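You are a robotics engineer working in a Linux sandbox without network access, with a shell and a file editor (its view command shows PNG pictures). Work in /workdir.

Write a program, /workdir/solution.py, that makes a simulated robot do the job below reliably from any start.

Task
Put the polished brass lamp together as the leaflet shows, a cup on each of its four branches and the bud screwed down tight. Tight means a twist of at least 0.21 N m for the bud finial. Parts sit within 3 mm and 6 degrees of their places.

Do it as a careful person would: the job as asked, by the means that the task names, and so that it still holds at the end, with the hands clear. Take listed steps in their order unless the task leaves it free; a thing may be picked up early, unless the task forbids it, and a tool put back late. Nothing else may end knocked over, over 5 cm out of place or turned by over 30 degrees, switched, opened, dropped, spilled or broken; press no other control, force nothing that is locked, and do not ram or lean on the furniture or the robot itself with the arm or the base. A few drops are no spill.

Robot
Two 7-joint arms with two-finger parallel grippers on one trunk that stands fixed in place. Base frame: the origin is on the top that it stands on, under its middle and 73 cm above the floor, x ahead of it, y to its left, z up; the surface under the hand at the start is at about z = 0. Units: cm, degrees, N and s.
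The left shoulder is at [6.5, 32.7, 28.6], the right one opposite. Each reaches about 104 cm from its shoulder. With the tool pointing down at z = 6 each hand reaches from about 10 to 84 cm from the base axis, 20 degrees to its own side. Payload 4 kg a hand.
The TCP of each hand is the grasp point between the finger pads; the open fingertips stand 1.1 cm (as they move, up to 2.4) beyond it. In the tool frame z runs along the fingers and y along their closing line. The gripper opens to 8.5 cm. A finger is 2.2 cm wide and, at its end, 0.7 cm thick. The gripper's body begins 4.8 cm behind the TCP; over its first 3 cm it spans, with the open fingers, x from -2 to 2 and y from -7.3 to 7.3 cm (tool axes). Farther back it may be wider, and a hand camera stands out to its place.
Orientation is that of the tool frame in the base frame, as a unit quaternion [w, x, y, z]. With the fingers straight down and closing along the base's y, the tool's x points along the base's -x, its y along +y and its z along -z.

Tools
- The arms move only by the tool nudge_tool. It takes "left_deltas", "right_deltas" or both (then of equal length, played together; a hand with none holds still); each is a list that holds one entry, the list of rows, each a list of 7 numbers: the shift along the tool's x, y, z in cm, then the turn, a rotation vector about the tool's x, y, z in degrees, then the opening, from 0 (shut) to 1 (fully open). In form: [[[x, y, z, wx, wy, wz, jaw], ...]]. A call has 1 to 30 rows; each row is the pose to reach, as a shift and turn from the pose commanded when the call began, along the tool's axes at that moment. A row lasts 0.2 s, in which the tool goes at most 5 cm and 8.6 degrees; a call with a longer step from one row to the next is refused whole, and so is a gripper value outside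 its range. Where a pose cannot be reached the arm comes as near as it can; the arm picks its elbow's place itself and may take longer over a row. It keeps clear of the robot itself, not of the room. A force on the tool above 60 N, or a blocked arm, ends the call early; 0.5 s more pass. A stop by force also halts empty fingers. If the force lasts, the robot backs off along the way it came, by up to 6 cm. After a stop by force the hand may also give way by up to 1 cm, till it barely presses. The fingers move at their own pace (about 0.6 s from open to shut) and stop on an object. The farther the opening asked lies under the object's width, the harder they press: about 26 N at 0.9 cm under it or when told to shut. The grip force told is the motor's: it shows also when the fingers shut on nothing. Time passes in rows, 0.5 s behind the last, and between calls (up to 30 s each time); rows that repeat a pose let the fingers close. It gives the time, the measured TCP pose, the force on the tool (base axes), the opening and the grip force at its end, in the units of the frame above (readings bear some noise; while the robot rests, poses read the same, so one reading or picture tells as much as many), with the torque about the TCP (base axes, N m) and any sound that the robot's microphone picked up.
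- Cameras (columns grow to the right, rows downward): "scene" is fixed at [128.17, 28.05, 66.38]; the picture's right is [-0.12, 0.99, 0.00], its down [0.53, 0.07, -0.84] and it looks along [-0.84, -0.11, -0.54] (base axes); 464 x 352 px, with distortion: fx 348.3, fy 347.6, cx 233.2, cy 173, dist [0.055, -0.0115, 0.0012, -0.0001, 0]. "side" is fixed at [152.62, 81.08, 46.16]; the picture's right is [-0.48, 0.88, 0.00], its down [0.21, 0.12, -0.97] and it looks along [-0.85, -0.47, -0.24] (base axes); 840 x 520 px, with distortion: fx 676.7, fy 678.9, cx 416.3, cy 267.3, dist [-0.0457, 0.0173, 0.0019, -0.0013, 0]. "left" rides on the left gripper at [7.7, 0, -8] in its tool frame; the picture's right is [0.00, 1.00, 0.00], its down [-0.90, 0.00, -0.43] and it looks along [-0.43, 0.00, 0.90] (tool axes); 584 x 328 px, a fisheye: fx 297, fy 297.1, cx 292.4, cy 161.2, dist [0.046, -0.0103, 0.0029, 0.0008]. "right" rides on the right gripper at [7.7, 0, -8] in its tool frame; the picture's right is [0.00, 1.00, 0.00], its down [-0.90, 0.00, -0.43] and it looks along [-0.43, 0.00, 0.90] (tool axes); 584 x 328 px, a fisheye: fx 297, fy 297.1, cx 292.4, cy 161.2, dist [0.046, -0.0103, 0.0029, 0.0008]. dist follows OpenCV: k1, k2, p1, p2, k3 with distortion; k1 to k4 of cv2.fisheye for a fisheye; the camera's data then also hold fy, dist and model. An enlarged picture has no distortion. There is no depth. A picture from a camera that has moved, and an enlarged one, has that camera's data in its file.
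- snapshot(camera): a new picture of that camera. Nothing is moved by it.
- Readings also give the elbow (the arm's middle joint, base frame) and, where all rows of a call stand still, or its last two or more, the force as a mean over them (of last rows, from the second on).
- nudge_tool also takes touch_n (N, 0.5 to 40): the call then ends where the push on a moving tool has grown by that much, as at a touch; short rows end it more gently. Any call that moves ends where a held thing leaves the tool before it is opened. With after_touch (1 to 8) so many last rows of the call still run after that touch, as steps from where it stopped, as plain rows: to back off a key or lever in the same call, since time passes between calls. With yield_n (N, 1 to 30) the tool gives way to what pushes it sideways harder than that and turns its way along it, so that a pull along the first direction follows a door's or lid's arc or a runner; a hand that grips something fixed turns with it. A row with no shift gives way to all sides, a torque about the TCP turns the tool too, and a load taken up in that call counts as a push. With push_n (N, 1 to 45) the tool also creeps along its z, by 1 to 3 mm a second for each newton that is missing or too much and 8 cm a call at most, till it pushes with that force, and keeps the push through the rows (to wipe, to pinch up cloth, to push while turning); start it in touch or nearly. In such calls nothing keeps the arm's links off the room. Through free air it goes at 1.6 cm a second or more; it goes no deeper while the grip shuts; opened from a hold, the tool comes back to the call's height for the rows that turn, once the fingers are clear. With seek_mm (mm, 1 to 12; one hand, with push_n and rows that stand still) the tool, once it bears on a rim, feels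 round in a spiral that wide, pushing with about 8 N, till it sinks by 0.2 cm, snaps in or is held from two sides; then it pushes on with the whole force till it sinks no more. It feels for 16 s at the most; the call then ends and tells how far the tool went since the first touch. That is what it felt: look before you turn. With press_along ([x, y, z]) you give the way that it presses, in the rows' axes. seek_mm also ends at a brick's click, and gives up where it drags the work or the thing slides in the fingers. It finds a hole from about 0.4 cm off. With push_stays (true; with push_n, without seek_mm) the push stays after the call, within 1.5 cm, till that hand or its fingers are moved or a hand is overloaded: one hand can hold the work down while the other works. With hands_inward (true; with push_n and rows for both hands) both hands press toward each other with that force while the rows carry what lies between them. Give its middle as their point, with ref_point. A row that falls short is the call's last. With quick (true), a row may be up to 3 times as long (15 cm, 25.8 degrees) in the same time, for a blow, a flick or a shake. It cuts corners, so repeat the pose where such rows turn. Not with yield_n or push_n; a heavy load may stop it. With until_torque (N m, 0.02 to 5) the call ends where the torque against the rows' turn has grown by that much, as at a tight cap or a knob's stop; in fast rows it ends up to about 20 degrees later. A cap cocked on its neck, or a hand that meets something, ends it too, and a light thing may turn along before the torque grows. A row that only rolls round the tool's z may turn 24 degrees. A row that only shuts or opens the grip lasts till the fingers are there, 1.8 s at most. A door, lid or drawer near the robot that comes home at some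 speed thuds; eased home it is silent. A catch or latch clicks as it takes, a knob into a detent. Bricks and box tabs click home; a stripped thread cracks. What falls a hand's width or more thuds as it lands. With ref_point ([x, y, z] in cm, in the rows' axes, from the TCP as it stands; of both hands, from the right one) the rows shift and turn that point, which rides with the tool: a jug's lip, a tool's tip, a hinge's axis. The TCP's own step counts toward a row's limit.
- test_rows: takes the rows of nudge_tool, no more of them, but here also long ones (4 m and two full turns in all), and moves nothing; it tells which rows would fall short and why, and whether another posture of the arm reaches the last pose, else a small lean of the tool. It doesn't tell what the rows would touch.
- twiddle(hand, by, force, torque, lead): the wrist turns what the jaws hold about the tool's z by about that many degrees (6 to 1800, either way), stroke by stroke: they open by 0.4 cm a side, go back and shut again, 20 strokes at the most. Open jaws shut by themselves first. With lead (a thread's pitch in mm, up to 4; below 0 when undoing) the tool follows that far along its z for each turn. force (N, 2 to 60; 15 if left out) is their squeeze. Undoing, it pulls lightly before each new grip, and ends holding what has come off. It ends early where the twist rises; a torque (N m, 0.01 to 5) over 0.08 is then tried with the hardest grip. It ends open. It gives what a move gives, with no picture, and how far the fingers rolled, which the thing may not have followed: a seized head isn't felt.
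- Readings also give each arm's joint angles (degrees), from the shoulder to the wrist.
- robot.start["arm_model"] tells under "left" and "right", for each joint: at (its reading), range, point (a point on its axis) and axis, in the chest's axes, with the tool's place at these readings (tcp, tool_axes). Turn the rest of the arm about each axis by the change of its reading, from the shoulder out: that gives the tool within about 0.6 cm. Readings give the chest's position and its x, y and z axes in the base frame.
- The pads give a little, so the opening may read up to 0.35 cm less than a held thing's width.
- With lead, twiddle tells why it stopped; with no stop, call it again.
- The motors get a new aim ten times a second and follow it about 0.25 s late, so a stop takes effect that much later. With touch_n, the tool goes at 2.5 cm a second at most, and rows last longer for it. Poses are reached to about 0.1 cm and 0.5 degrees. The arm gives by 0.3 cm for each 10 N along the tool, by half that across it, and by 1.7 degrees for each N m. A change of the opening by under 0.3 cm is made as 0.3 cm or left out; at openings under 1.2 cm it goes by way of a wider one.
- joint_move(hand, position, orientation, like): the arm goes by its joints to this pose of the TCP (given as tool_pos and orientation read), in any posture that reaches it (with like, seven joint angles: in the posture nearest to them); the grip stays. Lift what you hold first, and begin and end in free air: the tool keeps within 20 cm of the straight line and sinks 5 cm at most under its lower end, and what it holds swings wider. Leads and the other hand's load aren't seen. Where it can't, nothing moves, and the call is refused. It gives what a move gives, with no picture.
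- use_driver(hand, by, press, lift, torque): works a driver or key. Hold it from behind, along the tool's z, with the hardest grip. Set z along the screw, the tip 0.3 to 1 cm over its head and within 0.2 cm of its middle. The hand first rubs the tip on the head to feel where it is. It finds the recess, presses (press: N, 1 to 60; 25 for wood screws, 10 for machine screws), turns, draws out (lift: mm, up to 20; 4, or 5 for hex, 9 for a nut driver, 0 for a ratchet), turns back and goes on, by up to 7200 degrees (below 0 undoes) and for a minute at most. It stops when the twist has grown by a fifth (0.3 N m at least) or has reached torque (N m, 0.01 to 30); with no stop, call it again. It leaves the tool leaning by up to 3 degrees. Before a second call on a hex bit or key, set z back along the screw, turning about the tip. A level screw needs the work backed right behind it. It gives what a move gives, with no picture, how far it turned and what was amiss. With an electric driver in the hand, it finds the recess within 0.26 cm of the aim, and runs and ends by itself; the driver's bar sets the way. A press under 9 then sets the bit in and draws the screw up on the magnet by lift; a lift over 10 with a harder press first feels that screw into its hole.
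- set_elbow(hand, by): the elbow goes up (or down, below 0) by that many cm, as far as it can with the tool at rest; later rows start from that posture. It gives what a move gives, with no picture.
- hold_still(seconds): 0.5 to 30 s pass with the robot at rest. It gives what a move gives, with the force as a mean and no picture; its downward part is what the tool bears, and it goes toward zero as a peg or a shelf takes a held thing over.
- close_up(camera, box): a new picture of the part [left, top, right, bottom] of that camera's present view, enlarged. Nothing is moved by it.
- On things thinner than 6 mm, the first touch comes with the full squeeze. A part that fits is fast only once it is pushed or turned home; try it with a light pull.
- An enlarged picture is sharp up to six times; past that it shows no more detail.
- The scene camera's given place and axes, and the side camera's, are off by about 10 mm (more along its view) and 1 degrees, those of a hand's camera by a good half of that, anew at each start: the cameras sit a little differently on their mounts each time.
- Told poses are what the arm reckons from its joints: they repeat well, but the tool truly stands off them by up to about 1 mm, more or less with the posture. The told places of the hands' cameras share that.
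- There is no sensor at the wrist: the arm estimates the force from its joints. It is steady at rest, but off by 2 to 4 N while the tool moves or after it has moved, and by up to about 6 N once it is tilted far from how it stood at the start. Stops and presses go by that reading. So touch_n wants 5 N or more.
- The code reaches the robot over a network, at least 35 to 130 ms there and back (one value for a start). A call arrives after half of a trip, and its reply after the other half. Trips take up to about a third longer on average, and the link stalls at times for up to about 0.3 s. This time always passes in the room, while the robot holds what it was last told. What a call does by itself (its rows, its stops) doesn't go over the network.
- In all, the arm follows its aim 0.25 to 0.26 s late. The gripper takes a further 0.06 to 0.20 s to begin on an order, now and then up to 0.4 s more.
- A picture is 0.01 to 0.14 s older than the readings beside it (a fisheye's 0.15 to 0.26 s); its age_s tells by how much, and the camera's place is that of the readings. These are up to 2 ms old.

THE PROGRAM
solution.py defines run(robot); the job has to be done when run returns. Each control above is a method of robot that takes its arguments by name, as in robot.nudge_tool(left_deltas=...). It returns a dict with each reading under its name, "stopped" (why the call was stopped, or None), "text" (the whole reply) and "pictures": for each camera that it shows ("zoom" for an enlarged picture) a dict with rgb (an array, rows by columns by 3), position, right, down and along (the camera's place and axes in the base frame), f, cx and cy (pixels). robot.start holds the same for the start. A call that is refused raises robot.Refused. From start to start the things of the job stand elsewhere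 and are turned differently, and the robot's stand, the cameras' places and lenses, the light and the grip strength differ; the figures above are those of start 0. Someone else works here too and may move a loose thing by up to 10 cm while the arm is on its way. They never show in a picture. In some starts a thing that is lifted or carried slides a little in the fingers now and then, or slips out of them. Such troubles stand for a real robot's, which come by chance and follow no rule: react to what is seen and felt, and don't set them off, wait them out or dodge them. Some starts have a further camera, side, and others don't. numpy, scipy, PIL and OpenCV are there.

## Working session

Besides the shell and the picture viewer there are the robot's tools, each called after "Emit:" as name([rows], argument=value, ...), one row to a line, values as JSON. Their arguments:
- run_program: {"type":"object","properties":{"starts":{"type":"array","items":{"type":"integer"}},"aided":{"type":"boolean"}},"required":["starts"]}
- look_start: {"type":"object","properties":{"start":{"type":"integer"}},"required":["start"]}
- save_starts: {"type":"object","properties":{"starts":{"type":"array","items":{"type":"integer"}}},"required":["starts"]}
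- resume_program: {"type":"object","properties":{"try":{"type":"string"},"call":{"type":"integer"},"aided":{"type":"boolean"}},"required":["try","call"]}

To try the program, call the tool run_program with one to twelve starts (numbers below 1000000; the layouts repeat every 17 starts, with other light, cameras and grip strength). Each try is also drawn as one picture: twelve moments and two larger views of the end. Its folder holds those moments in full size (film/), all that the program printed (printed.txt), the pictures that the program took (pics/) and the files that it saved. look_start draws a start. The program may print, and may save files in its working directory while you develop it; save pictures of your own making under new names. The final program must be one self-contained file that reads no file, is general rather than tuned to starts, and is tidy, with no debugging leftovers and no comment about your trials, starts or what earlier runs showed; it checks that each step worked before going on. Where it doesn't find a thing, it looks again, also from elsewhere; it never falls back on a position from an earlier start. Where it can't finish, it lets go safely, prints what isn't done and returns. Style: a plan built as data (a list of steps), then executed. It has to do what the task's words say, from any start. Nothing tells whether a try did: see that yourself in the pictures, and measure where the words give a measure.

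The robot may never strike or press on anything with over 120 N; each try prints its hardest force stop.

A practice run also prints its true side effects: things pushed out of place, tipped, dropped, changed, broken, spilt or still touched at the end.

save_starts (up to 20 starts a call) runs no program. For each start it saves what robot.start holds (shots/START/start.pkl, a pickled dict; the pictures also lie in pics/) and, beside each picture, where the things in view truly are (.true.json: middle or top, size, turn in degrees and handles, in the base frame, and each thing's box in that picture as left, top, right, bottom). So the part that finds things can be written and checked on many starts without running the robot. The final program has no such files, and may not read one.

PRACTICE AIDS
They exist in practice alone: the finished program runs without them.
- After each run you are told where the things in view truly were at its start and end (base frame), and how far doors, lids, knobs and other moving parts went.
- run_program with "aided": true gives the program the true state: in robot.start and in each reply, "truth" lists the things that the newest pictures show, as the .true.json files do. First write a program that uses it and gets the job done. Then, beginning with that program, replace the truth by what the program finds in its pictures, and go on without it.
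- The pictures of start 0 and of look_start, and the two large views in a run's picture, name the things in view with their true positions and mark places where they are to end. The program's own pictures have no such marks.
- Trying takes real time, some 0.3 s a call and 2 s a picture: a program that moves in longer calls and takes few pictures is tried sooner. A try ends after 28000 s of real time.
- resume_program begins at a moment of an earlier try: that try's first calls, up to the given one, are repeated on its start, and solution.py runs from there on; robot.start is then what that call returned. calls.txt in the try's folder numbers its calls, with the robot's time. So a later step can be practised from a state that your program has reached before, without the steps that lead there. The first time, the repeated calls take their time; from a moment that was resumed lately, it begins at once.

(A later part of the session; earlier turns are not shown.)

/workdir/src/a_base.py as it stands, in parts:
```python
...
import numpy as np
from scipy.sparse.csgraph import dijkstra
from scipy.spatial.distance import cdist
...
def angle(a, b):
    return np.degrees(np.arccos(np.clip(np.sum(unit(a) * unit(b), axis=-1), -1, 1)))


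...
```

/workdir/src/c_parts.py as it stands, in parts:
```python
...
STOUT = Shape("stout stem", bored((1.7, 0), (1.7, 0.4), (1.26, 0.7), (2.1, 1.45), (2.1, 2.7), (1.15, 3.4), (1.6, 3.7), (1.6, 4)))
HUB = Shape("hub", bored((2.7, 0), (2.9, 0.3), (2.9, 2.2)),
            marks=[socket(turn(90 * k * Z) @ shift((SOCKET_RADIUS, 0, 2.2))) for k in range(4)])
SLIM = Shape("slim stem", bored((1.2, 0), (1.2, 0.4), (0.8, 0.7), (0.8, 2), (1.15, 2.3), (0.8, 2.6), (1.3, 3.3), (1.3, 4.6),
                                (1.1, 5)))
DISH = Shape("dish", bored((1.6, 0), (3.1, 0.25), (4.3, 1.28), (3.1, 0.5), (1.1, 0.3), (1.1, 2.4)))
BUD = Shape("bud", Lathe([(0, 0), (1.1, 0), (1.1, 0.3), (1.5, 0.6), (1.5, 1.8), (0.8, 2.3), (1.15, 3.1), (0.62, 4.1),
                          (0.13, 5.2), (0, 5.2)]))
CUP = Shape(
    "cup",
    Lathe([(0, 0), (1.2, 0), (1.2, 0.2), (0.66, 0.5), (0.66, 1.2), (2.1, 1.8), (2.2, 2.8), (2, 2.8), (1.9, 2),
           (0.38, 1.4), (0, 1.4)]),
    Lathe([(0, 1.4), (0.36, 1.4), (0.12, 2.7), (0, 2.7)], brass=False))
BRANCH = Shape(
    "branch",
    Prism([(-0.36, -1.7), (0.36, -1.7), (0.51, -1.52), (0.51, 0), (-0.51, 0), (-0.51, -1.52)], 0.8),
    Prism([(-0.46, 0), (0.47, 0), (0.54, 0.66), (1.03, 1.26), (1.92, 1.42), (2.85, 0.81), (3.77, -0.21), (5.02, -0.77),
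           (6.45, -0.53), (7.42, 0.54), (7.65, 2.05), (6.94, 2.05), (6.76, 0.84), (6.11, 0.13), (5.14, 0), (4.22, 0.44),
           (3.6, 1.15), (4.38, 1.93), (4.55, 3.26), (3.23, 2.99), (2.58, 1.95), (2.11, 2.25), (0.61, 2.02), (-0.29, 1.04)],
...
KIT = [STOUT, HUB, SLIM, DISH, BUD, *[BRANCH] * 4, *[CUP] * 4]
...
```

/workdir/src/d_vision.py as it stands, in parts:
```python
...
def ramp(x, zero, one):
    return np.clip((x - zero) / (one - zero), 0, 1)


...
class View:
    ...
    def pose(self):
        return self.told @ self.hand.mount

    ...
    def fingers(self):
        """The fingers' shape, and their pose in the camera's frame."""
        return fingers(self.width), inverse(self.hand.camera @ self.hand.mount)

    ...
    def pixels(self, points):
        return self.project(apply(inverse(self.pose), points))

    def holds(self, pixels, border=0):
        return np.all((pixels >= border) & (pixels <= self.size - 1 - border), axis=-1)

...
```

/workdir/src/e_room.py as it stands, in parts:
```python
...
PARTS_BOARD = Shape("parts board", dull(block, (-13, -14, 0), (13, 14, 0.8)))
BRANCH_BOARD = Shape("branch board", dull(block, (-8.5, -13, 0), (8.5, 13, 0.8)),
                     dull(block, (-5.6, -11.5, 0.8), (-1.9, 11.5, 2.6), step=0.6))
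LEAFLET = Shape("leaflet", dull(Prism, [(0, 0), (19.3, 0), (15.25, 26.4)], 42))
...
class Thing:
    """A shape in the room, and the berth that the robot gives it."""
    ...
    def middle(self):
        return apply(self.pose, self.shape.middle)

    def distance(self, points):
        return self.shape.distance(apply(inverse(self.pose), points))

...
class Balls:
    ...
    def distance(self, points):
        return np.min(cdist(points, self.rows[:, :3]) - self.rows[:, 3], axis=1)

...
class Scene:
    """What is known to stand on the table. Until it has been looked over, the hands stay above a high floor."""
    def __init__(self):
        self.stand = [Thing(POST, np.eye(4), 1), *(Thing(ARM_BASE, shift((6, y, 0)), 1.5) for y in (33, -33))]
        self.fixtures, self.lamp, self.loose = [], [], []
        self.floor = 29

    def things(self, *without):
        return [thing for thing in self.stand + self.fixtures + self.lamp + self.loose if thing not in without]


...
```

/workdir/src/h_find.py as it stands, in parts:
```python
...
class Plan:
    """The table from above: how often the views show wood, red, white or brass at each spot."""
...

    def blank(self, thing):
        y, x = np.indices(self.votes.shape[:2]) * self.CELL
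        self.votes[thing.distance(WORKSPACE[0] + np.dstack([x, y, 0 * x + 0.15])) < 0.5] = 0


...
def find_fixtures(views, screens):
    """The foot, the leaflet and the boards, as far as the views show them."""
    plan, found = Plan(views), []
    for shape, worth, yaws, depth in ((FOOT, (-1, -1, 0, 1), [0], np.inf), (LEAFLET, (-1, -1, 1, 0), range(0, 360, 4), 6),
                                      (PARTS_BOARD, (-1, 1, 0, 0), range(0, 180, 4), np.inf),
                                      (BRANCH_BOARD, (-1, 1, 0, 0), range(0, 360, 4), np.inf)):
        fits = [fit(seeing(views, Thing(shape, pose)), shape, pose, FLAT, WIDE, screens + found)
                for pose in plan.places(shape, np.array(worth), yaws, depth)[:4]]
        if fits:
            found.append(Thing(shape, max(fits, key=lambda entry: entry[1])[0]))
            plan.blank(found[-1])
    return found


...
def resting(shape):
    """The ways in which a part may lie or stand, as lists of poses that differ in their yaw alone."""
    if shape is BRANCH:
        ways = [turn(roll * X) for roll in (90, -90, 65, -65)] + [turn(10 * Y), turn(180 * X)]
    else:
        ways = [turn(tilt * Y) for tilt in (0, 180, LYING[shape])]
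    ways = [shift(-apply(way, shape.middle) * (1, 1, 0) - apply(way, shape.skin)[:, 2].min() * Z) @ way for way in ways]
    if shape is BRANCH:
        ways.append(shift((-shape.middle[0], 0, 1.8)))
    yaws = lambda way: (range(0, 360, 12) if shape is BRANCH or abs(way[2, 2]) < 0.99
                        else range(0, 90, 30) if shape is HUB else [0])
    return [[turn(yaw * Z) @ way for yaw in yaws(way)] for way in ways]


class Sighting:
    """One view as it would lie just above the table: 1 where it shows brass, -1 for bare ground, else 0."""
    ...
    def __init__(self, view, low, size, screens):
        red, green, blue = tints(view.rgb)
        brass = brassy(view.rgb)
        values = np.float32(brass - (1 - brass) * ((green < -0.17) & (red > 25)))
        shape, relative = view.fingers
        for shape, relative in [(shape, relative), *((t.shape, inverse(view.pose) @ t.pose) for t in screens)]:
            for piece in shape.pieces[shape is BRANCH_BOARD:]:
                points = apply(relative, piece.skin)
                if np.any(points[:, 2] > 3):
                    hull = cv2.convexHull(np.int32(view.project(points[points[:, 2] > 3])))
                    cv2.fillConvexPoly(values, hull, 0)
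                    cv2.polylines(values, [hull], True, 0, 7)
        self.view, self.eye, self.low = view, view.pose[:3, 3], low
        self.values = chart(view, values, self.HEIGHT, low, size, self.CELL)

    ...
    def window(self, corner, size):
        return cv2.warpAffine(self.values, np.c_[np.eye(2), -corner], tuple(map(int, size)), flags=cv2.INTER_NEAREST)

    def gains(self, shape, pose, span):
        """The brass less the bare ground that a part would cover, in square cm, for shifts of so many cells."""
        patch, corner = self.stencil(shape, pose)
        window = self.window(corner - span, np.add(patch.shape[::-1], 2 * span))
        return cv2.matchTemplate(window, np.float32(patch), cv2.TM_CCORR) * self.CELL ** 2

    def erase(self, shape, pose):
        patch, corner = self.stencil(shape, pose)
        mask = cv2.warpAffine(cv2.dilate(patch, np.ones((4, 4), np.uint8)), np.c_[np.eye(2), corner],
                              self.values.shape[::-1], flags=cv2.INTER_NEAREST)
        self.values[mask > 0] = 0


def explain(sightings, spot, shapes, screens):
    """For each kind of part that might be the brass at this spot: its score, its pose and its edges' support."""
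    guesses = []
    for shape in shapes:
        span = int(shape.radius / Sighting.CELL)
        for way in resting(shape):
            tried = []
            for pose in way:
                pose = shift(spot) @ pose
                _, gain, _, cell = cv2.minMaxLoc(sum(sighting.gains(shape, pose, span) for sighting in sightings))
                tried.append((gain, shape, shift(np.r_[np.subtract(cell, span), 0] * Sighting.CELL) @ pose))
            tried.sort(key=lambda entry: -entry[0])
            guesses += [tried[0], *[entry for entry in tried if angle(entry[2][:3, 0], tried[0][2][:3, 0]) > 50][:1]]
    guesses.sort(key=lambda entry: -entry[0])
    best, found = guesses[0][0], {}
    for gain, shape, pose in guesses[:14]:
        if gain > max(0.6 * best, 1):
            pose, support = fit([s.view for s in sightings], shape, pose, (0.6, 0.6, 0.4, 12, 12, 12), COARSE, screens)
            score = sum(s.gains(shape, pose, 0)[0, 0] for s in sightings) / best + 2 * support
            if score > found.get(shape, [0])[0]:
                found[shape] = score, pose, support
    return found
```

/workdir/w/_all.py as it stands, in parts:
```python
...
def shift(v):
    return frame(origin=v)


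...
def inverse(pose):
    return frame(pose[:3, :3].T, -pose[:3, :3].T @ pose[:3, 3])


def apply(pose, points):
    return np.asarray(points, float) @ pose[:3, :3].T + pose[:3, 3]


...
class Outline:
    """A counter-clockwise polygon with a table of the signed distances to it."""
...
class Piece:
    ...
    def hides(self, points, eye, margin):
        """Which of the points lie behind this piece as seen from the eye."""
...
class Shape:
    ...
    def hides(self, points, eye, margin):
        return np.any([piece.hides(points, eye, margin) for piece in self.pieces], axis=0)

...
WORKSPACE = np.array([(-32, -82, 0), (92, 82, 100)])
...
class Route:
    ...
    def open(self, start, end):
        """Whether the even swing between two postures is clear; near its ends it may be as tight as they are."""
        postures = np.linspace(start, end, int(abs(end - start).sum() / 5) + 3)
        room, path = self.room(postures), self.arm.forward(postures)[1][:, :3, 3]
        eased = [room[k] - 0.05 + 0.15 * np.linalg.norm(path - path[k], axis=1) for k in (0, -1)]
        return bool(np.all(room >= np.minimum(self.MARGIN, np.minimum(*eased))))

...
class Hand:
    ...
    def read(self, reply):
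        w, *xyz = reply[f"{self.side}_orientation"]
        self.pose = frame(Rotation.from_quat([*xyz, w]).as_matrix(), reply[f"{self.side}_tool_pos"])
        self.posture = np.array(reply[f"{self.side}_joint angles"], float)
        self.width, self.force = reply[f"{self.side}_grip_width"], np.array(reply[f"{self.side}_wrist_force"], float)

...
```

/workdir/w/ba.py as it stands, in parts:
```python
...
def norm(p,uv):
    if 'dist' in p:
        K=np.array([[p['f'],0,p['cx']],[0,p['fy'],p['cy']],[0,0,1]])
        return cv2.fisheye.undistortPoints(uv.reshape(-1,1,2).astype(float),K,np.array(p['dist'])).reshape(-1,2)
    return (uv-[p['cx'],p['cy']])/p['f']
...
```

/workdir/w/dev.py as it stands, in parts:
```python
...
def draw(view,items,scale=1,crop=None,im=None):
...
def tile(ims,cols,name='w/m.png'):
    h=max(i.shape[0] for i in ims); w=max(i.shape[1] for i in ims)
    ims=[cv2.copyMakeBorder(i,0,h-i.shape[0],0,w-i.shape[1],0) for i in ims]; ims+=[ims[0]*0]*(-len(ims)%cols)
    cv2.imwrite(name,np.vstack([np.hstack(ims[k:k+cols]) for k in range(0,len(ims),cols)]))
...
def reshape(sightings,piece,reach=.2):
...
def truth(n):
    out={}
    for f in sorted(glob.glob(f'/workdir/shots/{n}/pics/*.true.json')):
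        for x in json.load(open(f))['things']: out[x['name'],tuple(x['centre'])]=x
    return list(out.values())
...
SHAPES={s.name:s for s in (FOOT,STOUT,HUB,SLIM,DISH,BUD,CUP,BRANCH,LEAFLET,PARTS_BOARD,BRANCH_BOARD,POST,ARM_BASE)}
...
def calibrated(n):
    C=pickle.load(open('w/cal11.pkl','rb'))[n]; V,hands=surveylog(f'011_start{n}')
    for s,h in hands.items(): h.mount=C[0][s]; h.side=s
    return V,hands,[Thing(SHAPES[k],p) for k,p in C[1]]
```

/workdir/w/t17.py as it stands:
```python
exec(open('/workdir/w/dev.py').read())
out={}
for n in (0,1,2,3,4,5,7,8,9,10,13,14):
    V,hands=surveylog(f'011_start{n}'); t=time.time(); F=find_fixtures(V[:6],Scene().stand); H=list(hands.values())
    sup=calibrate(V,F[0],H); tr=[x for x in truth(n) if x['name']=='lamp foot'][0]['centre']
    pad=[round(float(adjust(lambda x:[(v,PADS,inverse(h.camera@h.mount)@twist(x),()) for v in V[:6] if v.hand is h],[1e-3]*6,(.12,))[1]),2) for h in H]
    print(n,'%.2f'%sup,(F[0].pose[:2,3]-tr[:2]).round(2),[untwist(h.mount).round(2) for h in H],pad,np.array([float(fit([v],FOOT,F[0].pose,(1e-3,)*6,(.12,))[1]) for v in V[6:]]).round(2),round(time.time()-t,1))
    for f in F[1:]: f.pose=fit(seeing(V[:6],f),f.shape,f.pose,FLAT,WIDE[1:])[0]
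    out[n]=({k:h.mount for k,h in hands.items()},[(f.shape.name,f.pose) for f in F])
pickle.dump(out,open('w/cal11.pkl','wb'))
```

View /workdir/w/m.png

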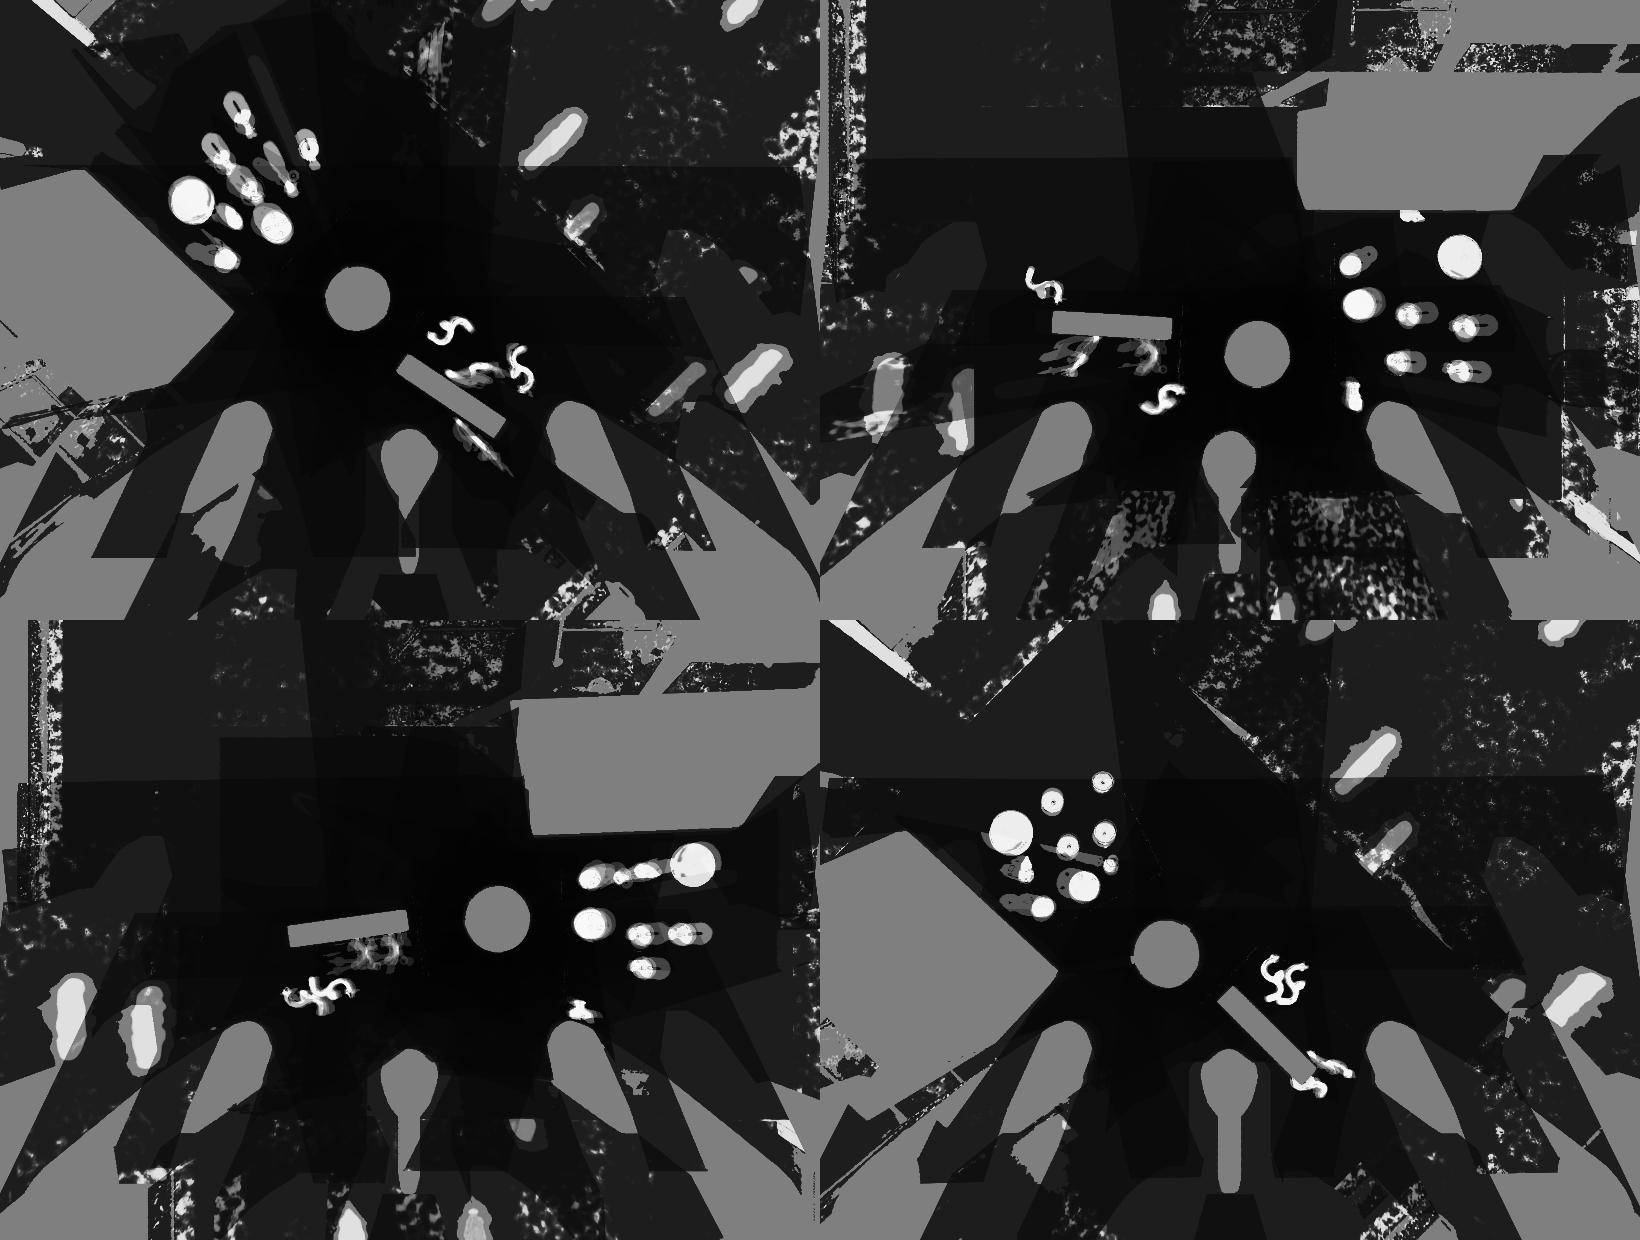

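```bash
cd /workdir; python - <<'EOF'
p='src/h_find.py'; s=open(p).read()
s=s.replace('''    def blank(self, thing):''','''    def table(self):
        """The outline of the table, as far as it was seen."""
        wood = cv2.morphologyEx(np.uint8(self.votes[..., 0] > 0.5), cv2.MORPH_OPEN, np.ones((9, 9), np.uint8))
        largest = max(cv2.findContours(wood, cv2.RETR_EXTERNAL, cv2.CHAIN_APPROX_SIMPLE)[0], key=cv2.contourArea)
        return Outline(cv2.convexHull(largest)[:, 0] * self.CELL + WORKSPACE[0, :2])

    def blank(self, thing):''')
s=s.replace('''def explain(sightings, spot, shapes, screens):''','''def explain(sightings, spot, shapes, screens):''')
s=s.rstrip()+'''


def find_parts(views, scene, wanted, screens, middle=WORKSPACE.mean(0), size=np.ptp(WORKSPACE, axis=0)):
    """Those of the wanted parts that the views show in a region, behind or beside the screens."""
    cell, found = Sighting.CELL, []
    low, size = middle[:2] - size[:2] / 2, (size[:2] / cell).astype(int)
    sightings = [Sighting(view, low, size, screens) for view in views]
    y, x = np.indices(size[::-1]) * cell + low[::-1, None, None]
    steep = [np.hypot(x - s.eye[0], y - s.eye[1]) < 1.4 * s.eye[2] for s in sightings]
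    untried = scene.table.distance(x, y) < 1
    for _ in range(2 * len(wanted) + 8):
        brass = untried * cv2.GaussianBlur(sum(near * np.maximum(cv2.blur(s.values, (3, 3)), 0)
                                               for s, near in zip(sightings, steep)), (0, 0), 0.5 / cell)
        _, strength, _, (i, j) = cv2.minMaxLoc(brass)
        if strength < 0.3:
            break
        spot = np.array([x[j, i], y[j, i], 0])
        spot[2] = scene.ground(spot)
        worth = [near[j, i] * abs(s.window(np.array([i, j]) - 15, (30, 30))).mean() / np.linalg.norm(s.eye - spot)
                 for s, near in zip(sightings, steep)]
        best = [sightings[k] for k in np.argsort(worth)[::-1][:4] if worth[k] > 0.2 * max(worth)]
        kinds = explain(best, spot, dict.fromkeys(wanted), screens) if best else {}
        kinds = {shape: entry for shape, entry in kinds.items() if entry[2] > 0.2}
        untried &= np.hypot(x - spot[0], y - spot[1]) > 1.2
        DBG(spot, strength, len(best), kinds)
        if kinds:
            found.append(kinds)
            shape = max(kinds, key=lambda kind: kinds[kind][0])
            for sighting in sightings:
                sighting.erase(shape, kinds[shape][1])
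    scores = np.array([[kinds.get(shape, [0])[0] for shape in wanted] for kinds in found]).reshape(-1, len(wanted))
    return [Thing(wanted[k], found[n][wanted[k]][1]) for n, k in zip(*linear_sum_assignment(scores, maximize=True))
            if scores[n, k] > 0]
'''
open(p,'w').write(s)
p='src/a_base.py'; s=open(p).read()
s=s.replace("from scipy.sparse.csgraph","from scipy.optimize import linear_sum_assignment\nfrom scipy.sparse.csgraph")
open(p,'w').write(s)
p='src/e_room.py'; s=open(p).read()
s=s.replace('''        self.floor = 29
''','''        self.floor, self.table = 29, None

    def ground(self, point):
        """The height of the table, or of the board, at a point."""
        return 0.8 * any(thing.distance(np.array([[*point[:2], 0.4]]))[0] < 0 for thing in self.fixtures
                         if thing.shape is not LEAFLET)
''')
open(p,'w').write(s)
EOF
cat >> w/dev.py <<'EOF'
DBG=lambda *a: None
TN={'stout lamp stem':STOUT,'branch hub':HUB,'slim lamp stem':SLIM,'crown dish':DISH,'lamp branch':BRANCH,'wick cup':CUP,'bud finial':BUD}
def scene_of(V,F):
    sc=Scene(); sc.table=Plan(V[:6]).table(); sc.lamp=F[:1]; sc.fixtures=F[1:]; sc.floor=.12; return sc
def compare(n,P):
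    out=[]; left=list(P)
    for x in truth(n):
        if x['name'] in TN:
            c=[p for p in left if p.shape is TN[x['name']]]
            if not c: out.append('MISSING '+x['name']+str(x['centre'])); continue
            p=min(c,key=lambda p:np.linalg.norm(p.middle-x['centre'])); d=np.linalg.norm(p.middle-x['centre']); dt=angle(p.pose[:3,2],Z)-x['tilt']
            if d<3: left.remove(p)
            if d>.4 or abs(dt)>6: out.append('%s %s d %.1f tilt %.0f/%d'%(x['name'],x['centre'],d,dt+x['tilt'],x['tilt']))
    return out+['EXTRA %s %s'%(p.shape.name,p.middle.round(1)) for p in left]
EOF
cat > w/t21.py <<'EOF'
exec(open('/workdir/w/dev.py').read())
ims=[]; res={}
if len(sys.argv)==2: DBG=lambda spot,st,nb,k: print(spot.round(1),'%.1f'%st,nb,' '.join('%s %.2f/%.2f t%.0f'%(s.name[:4],e[0],e[2],angle(e[1][:3,2],Z)) for s,e in sorted(k.items(),key=lambda a:-a[1][0])[:3]))
for n in map(int,sys.argv[1:]):
    V,hands,F=calibrated(n); sc=scene_of(V,F); t=time.time()
    P=find_parts(V,sc,KIT,sc.things()); print(n,len(P),'%.0fs'%(time.time()-t),compare(n,P))
    pickle.dump([(p.shape.name,p.pose) for p in P],open(f'w/parts{n}.pkl','wb'))
EOF
python - <<'EOF'
p='/workdir/src/h_find.py'; s=open(p).read()
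s=s.replace("for piece in shape.pieces[shape is BRANCH_BOARD:]:","for piece in shape.pieces[shape in (PARTS_BOARD, BRANCH_BOARD):]:")
open(p,'w').write(s)
EOF
python w/t21.py 5
```

```text
[11.2 13.   0. ] 6.9 4 bran 1.91/0.44 t94
[ 30.  -24.2   0.8] 6.0 4 hub 1.71/0.40 t0
[ 12. -25.   0.] 5.4 4 slim 1.74/0.37 t88
[21.  15.   0.8] 3.7 4 bran 1.89/0.51 t1
[ 28.4 -34.6   0.8] 3.1 4 cup 1.93/0.49 t1 stou 1.69/0.37 t170
[ 19.6 -32.4   0.8] 2.9 4 cup 1.79/0.44 t0 stou 1.56/0.33 t164
[ 38.6 -23.6   0.8] 2.9 3 stou 1.81/0.45 t1 cup 1.30/0.25 t9
[33.4 37.6  0. ] 2.3 3 bran 2.00/0.48 t88
[20.2 29.6  0.8] 2.0 3 bran 1.73/0.51 t10
[ 48.6 -35.    0. ] 1.6 2 bud 1.70/0.38 t106
[ 5.  52.4  0. ] 1.0 2 
[ 6.6 52.4  0. ] 1.0 2 
[ 9.2 52.4  0. ] 1.0 2 
[12.8 52.4  0. ] 1.0 2 
[ 8.  52.4  0. ] 1.0 2 
[11.6 52.4  0. ] 1.0 2 
[14.2 52.4  0. ] 1.0 2 
[15.4 52.4  0. ] 1.0 2 
[ 3.6 52.4  0. ] 1.0 2 
[16.8 52.4  0. ] 1.0 2 
[10.4 52.2  0. ] 1.0 2 
[ -8.8 -19.4   0. ] 1.0 3 
[ -8.8 -20.8   0. ] 1.0 3 
[ -8.8 -18.2   0. ] 0.8 3 
[ -8.8 -22.    0. ] 0.8 3 
[ 2.4 52.4  0. ] 0.8 2 
[ 5.8 51.4  0. ] 0.7 2 
[18.  52.2  0. ] 0.6 2 
[ 9.  51.2  0. ] 0.5 2 
[ 4.6 51.2  0. ] 0.5 2 
[ 7.  51.2  0. ] 0.5 2 
[12.6 51.2  0. ] 0.5 2 
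[11.2 51.2  0. ] 0.5 2 
[13.8 51.2  0. ] 0.5 2 
5 10 34s ['MISSING crown dish[40.4, -46.0, 2.0]', 'wick cup [26.7, -46.5, 2.2] d 15.0 tilt 0/0', 'MISSING wick cup[18.0, -45.3, 2.2]']
```

```bash
cd /workdir; python - <<'EOF'
p='src/h_find.py'; s=open(p).read()
s=s.replace('''    def blank(self, thing):
        y, x = np.indices(self.votes.shape[:2]) * self.CELL
        self.votes[thing.distance(WORKSPACE[0] + np.dstack([x, y, 0 * x + 0.15])) < 0.5] = 0
''','''    def clear(self, thing):
        """Count what a thing covers as bare table."""
        y, x = np.indices(self.votes.shape[:2]) * self.CELL
        self.votes[thing.distance(WORKSPACE[0] + np.dstack([x, y, 0 * x + 0.15])) < 1] = (1, 0, 0, 0)
''').replace("plan.blank(found[-1])\n    return found","plan.clear(found[-1])\n    return found, plan.table()")
s=s.replace('"""The foot, the leaflet and the boards, as far as the views show them."""','"""The foot, the leaflet and the boards, as far as the views show them, and the table\'s outline."""')
s=s.replace("values = np.float32(brass - (1 - brass) * ((green < -0.17) & (red > 25)))","values = np.float32(brass * np.where(blue < -0.2, 1, 0.5) - (1 - brass) * ((green < -0.17) & (red > 25)))")
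s=s.replace("sum(near * np.maximum(cv2.blur(s.values, (3, 3)), 0)","sum(near * ramp(cv2.blur(s.values, (2, 2)), 0.5, 1)")
s=s.replace("untried = scene.table.distance(x, y) < 1","untried = scene.table.distance(x, y) < 0")
s=s.replace("range(0, 360, 12) if shape is BRANCH","range(0, 360, 15) if shape is BRANCH")
open(p,'w').write(s)
p='w/dev.py'; s=open(p).read()
s=s.replace("sc.table=Plan(V[:6]).table();","pl=Plan(V[:6]); [pl.clear(f) for f in F]; sc.table=pl.table();")
open(p,'w').write(s)
EOF
sed -i 's/F=find_fixtures(V\[:6\],Scene().stand)/F,_=find_fixtures(V[:6],Scene().stand)/' w/t17.py
export OMP_NUM_THREADS=1 OPENBLAS_NUM_THREADS=1; python w/t21.py 0 1 2 3 4 5 > w/o1.txt & python w/t21.py 7 8 9 10 13 14 > w/o2.txt; wait; cat w/o1.txt w/o2.txt
```

```text
0 13 10s ['crown dish [51.6, 43.2, 2.0] d 0.4 tilt 177/0', 'wick cup [61.8, 20.1, 1.4] d 0.7 tilt 179/0', 'wick cup [67.1, 32.7, 2.2] d 1.0 tilt 172/0']
1 13 12s ['crown dish [38.8, -34.3, 2.0] d 0.1 tilt 177/0', 'lamp branch [15.1, 42.1, 1.1] d 0.3 tilt 83/90']
2 13 12s ['crown dish [52.1, 47.6, 2.0] d 0.2 tilt 179/0']
3 13 14s ['crown dish [53.6, 45.5, 2.0] d 0.1 tilt 179/0']
4 13 15s ['crown dish [39.0, -52.0, 2.0] d 0.3 tilt 177/0']
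5 13 13s ['crown dish [40.4, -46.0, 2.0] d 0.1 tilt 177/0']
7 13 14s ['crown dish [41.0, -35.7, 2.0] d 0.4 tilt 179/0', 'wick cup [31.2, -27.2, 2.2] d 0.4 tilt 2/0', 'wick cup [27.8, -33.3, 2.2] d 0.5 tilt 10/0', 'wick cup [16.7, -34.4, 2.2] d 0.5 tilt 7/0']
8 13 14s ['branch hub [31.0, -36.0, 1.9] d 57.3 tilt 90/0', 'crown dish [42.0, -53.6, 2.0] d 0.1 tilt 179/0', 'EXTRA hub [-10.6 -75.4   2.9]']
9 13 15s ['crown dish [42.8, -35.9, 2.0] d 0.4 tilt 176/0']
10 13 18s ['crown dish [42.7, -56.4, 2.0] d 0.1 tilt 178/0']
13 13 17s ['crown dish [45.0, 47.9, 2.0] d 0.2 tilt 178/0']
14 13 13s ['crown dish [49.3, 43.3, 2.0] d 0.2 tilt 178/0']
```

```bash
cd /workdir; python - <<'EOF'
p='src/h_find.py'; s=open(p).read()
s=s.replace("ramp(cv2.blur(s.values, (2, 2)), 0.5, 1)","ramp(cv2.blur(s.values, (2, 2)), 0.3, 1)")
s=s.replace('''            score = sum(s.gains(shape, pose, 0)[0, 0] for s in sightings) / best + 2 * support
''','''            score = sum(s.gains(shape, pose, 0)[0, 0] for s in sightings) / best + 2 * support
            score -= 0.35 * (pose[2, 2] < -0.9)     # a part seldom stands on its head
''')
s=s.replace("if entry[2] > 0.2}","if entry[2] > 0.22}")
open(p,'w').write(s)
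EOF
export OMP_NUM_THREADS=1 OPENBLAS_NUM_THREADS=1; python w/t21.py 0 1 2 3 4 5 > w/o1.txt & python w/t21.py 7 8 9 10 13 14 > w/o2.txt; wait; cat w/o1.txt w/o2.txt
cat > w/t22.py <<'EOF'
exec(open('/workdir/w/dev.py').read())
ims=[]
for n in map(int,sys.argv[1:]):
    V,hands,F=calibrated(n); P=[Thing(SHAPES[k],p) for k,p in pickle.load(open(f'w/parts{n}.pkl','rb'))]
    for p in P:
        if p.shape is BRANCH:
            vs=sorted([v for v in V if v.holds(v.pixels(p.middle),30) and not v.fingers[0].hides(apply(inverse(v.pose@v.fingers[1]),p.middle[None]),inverse(v.fingers[1])[:3,3],.3)[0]],key=lambda v:np.linalg.norm(v.pose[:3,3]-p.middle)/v.f)
            ims.append(draw(vs[0],[(p.shape,p.pose)],scale=220,crop=7))
tile(ims,8)
EOF
python w/t22.py 0 1 2 3 4 5 7 8 9 10 13 14
```

```text
0 13 10s ['wick cup [61.8, 20.1, 1.4] d 0.2 tilt 8/0', 'wick cup [67.1, 32.7, 2.2] d 0.8 tilt 45/0']
1 13 13s ['lamp branch [15.1, 42.1, 1.1] d 0.3 tilt 83/90']
2 13 12s []
3 13 15s []
4 13 16s []
5 13 14s []
7 13 15s ['wick cup [31.2, -27.2, 2.2] d 0.4 tilt 2/0', 'wick cup [27.8, -33.3, 2.2] d 0.5 tilt 10/0', 'wick cup [16.7, -34.4, 2.2] d 0.5 tilt 7/0']
8 13 15s ['branch hub [31.0, -36.0, 1.9] d 57.3 tilt 90/0', 'EXTRA hub [-10.6 -75.4   2.9]']
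9 13 16s []
10 13 19s []
13 13 17s []
14 13 15s []
```

View /workdir/w/m.png

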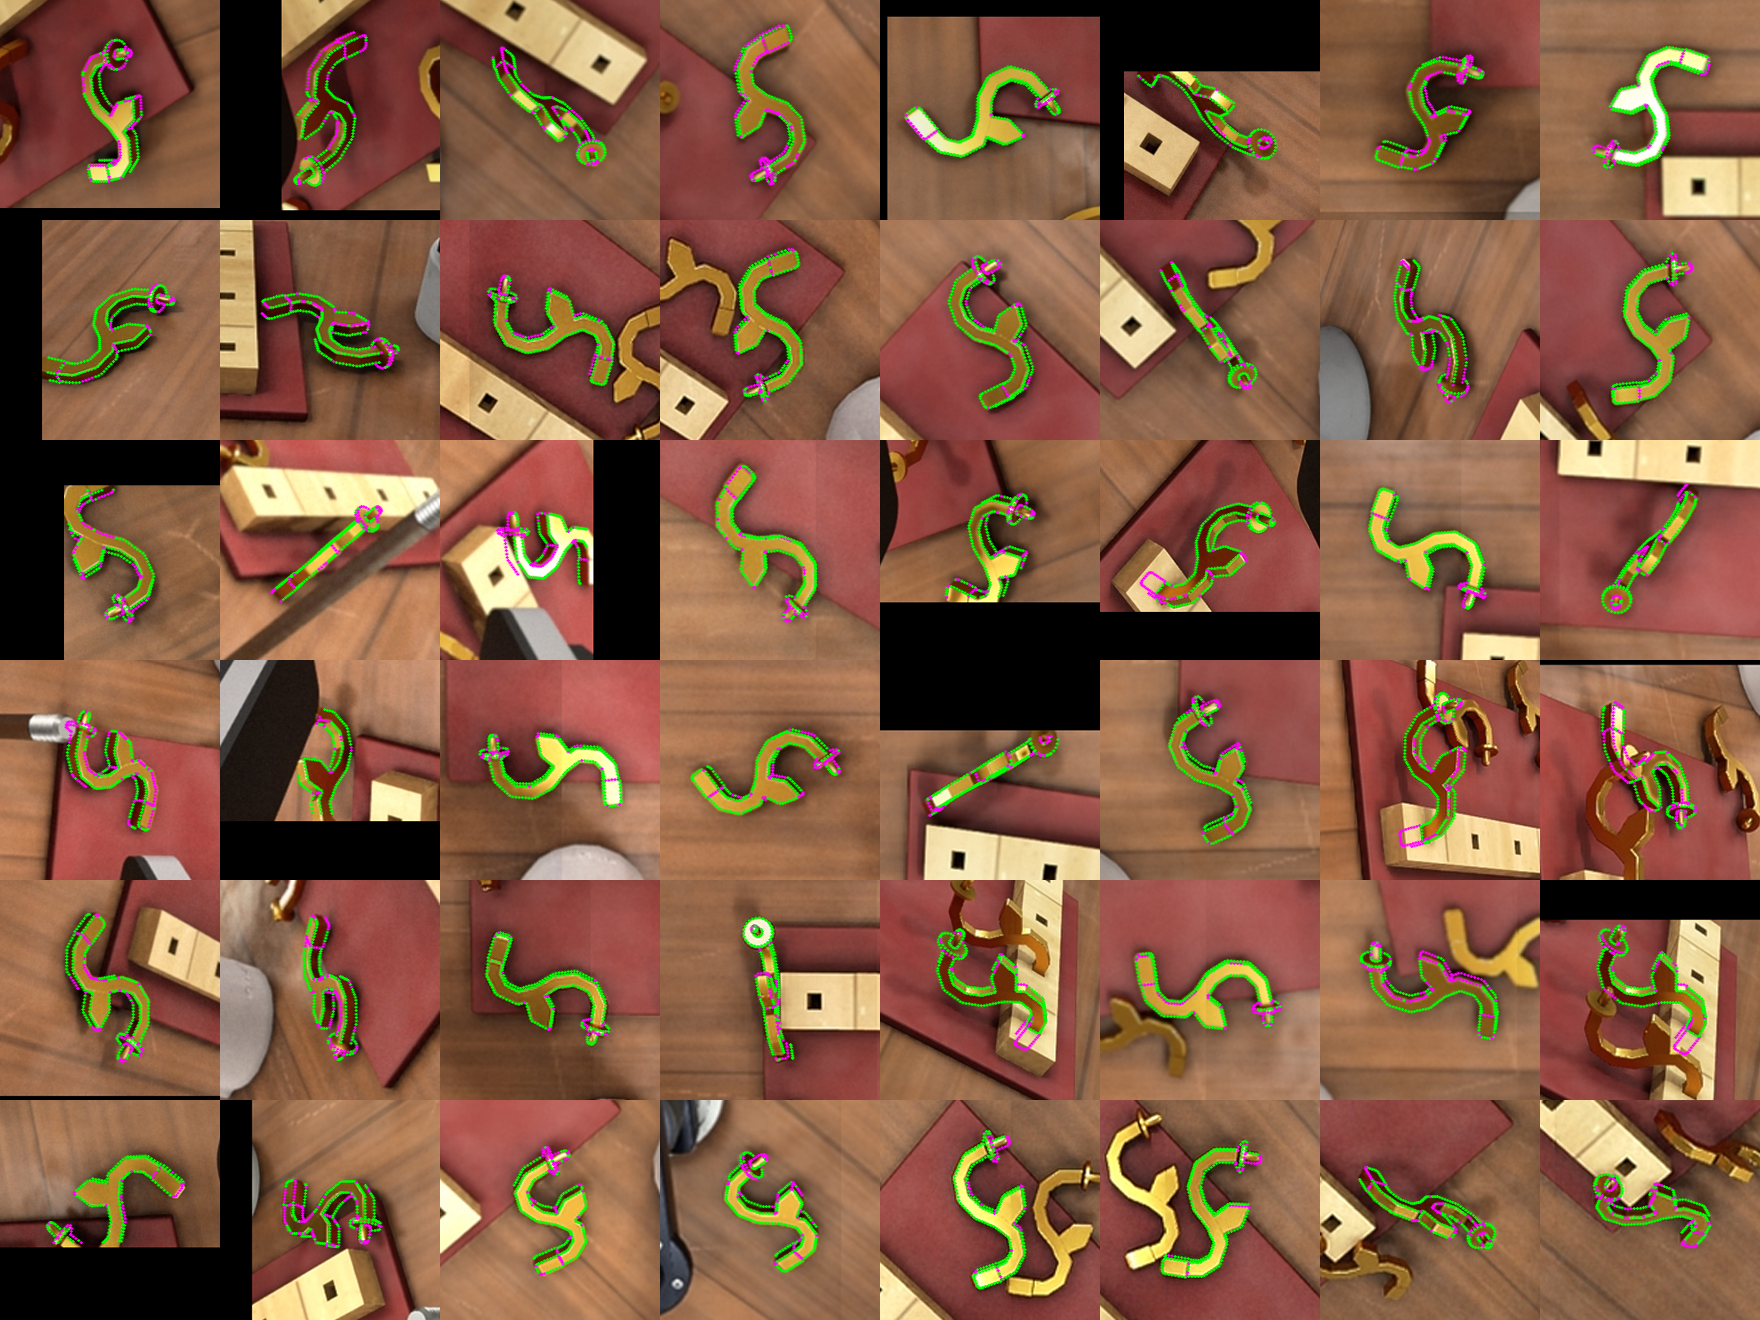

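```bash
cd /workdir; python w/t21.py 8 | head -24; cat > w/t22.py <<'EOF'
exec(open('/workdir/w/dev.py').read())
V,hands,F=calibrated(8); p=shift((31,-36,.8))
ims=[draw(v,[(HUB,p)],scale=260,crop=8) for v in V if v.holds(v.pixels(p[:3,3]),-20)]
sc=scene_of(V,F); print(sc.table.corners.round().tolist())
tile(ims,6)
EOF
python w/t22.py
```

```text
[ 32.6 -35.8   0.8] 9.0 4 hub 1.76/0.42 t1
[ 40.4 -35.2   0.8] 7.1 4 stou 1.78/0.43 t1
[ 14.  -33.8   0. ] 7.0 4 cup 1.92/0.45 t59
[ 24.  -37.    0.8] 6.8 4 slim 1.97/0.52 t0
[ 28.2 -44.4   0.8] 4.4 4 cup 1.95/0.49 t0 stou 1.44/0.29 t10
[ 43.6 -40.4   0.8] 3.7 4 bud 1.63/0.35 t106
[33.8 14.   0. ] 3.4 4 bran 1.62/0.46 t18
[15.4 21.4  0.8] 2.5 3 bran 2.01/0.50 t87
[19.4  1.8  0.8] 2.5 4 bran 2.07/0.55 t1
[17.   8.8  0.8] 2.0 4 bran 1.92/0.48 t90
[ 42.4 -51.6   0.8] 2.0 2 dish 2.27/0.65 t1
[ 17.6 -51.    0.8] 1.9 2 cup 1.84/0.45 t0 stou 1.55/0.33 t7 bud 1.09/0.23 t9
[ 28.2 -57.4   0.8] 1.8 2 cup 1.87/0.48 t1 stou 1.43/0.26 t11
[ -8.  -73.8   0. ] 0.5 1 hub 2.04/0.59 t90
8 13 14s ['branch hub [31.0, -36.0, 1.9] d 57.3 tilt 90/0', 'EXTRA hub [-10.6 -75.4   2.9]']
[[44.0, -77.0], [70.0, -72.0], [70.0, -59.0], [71.0, -45.0], [71.0, -28.0], [70.0, 42.0], [7.0, 42.0], [-8.0, 38.0], [-8.0, -77.0]]
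```

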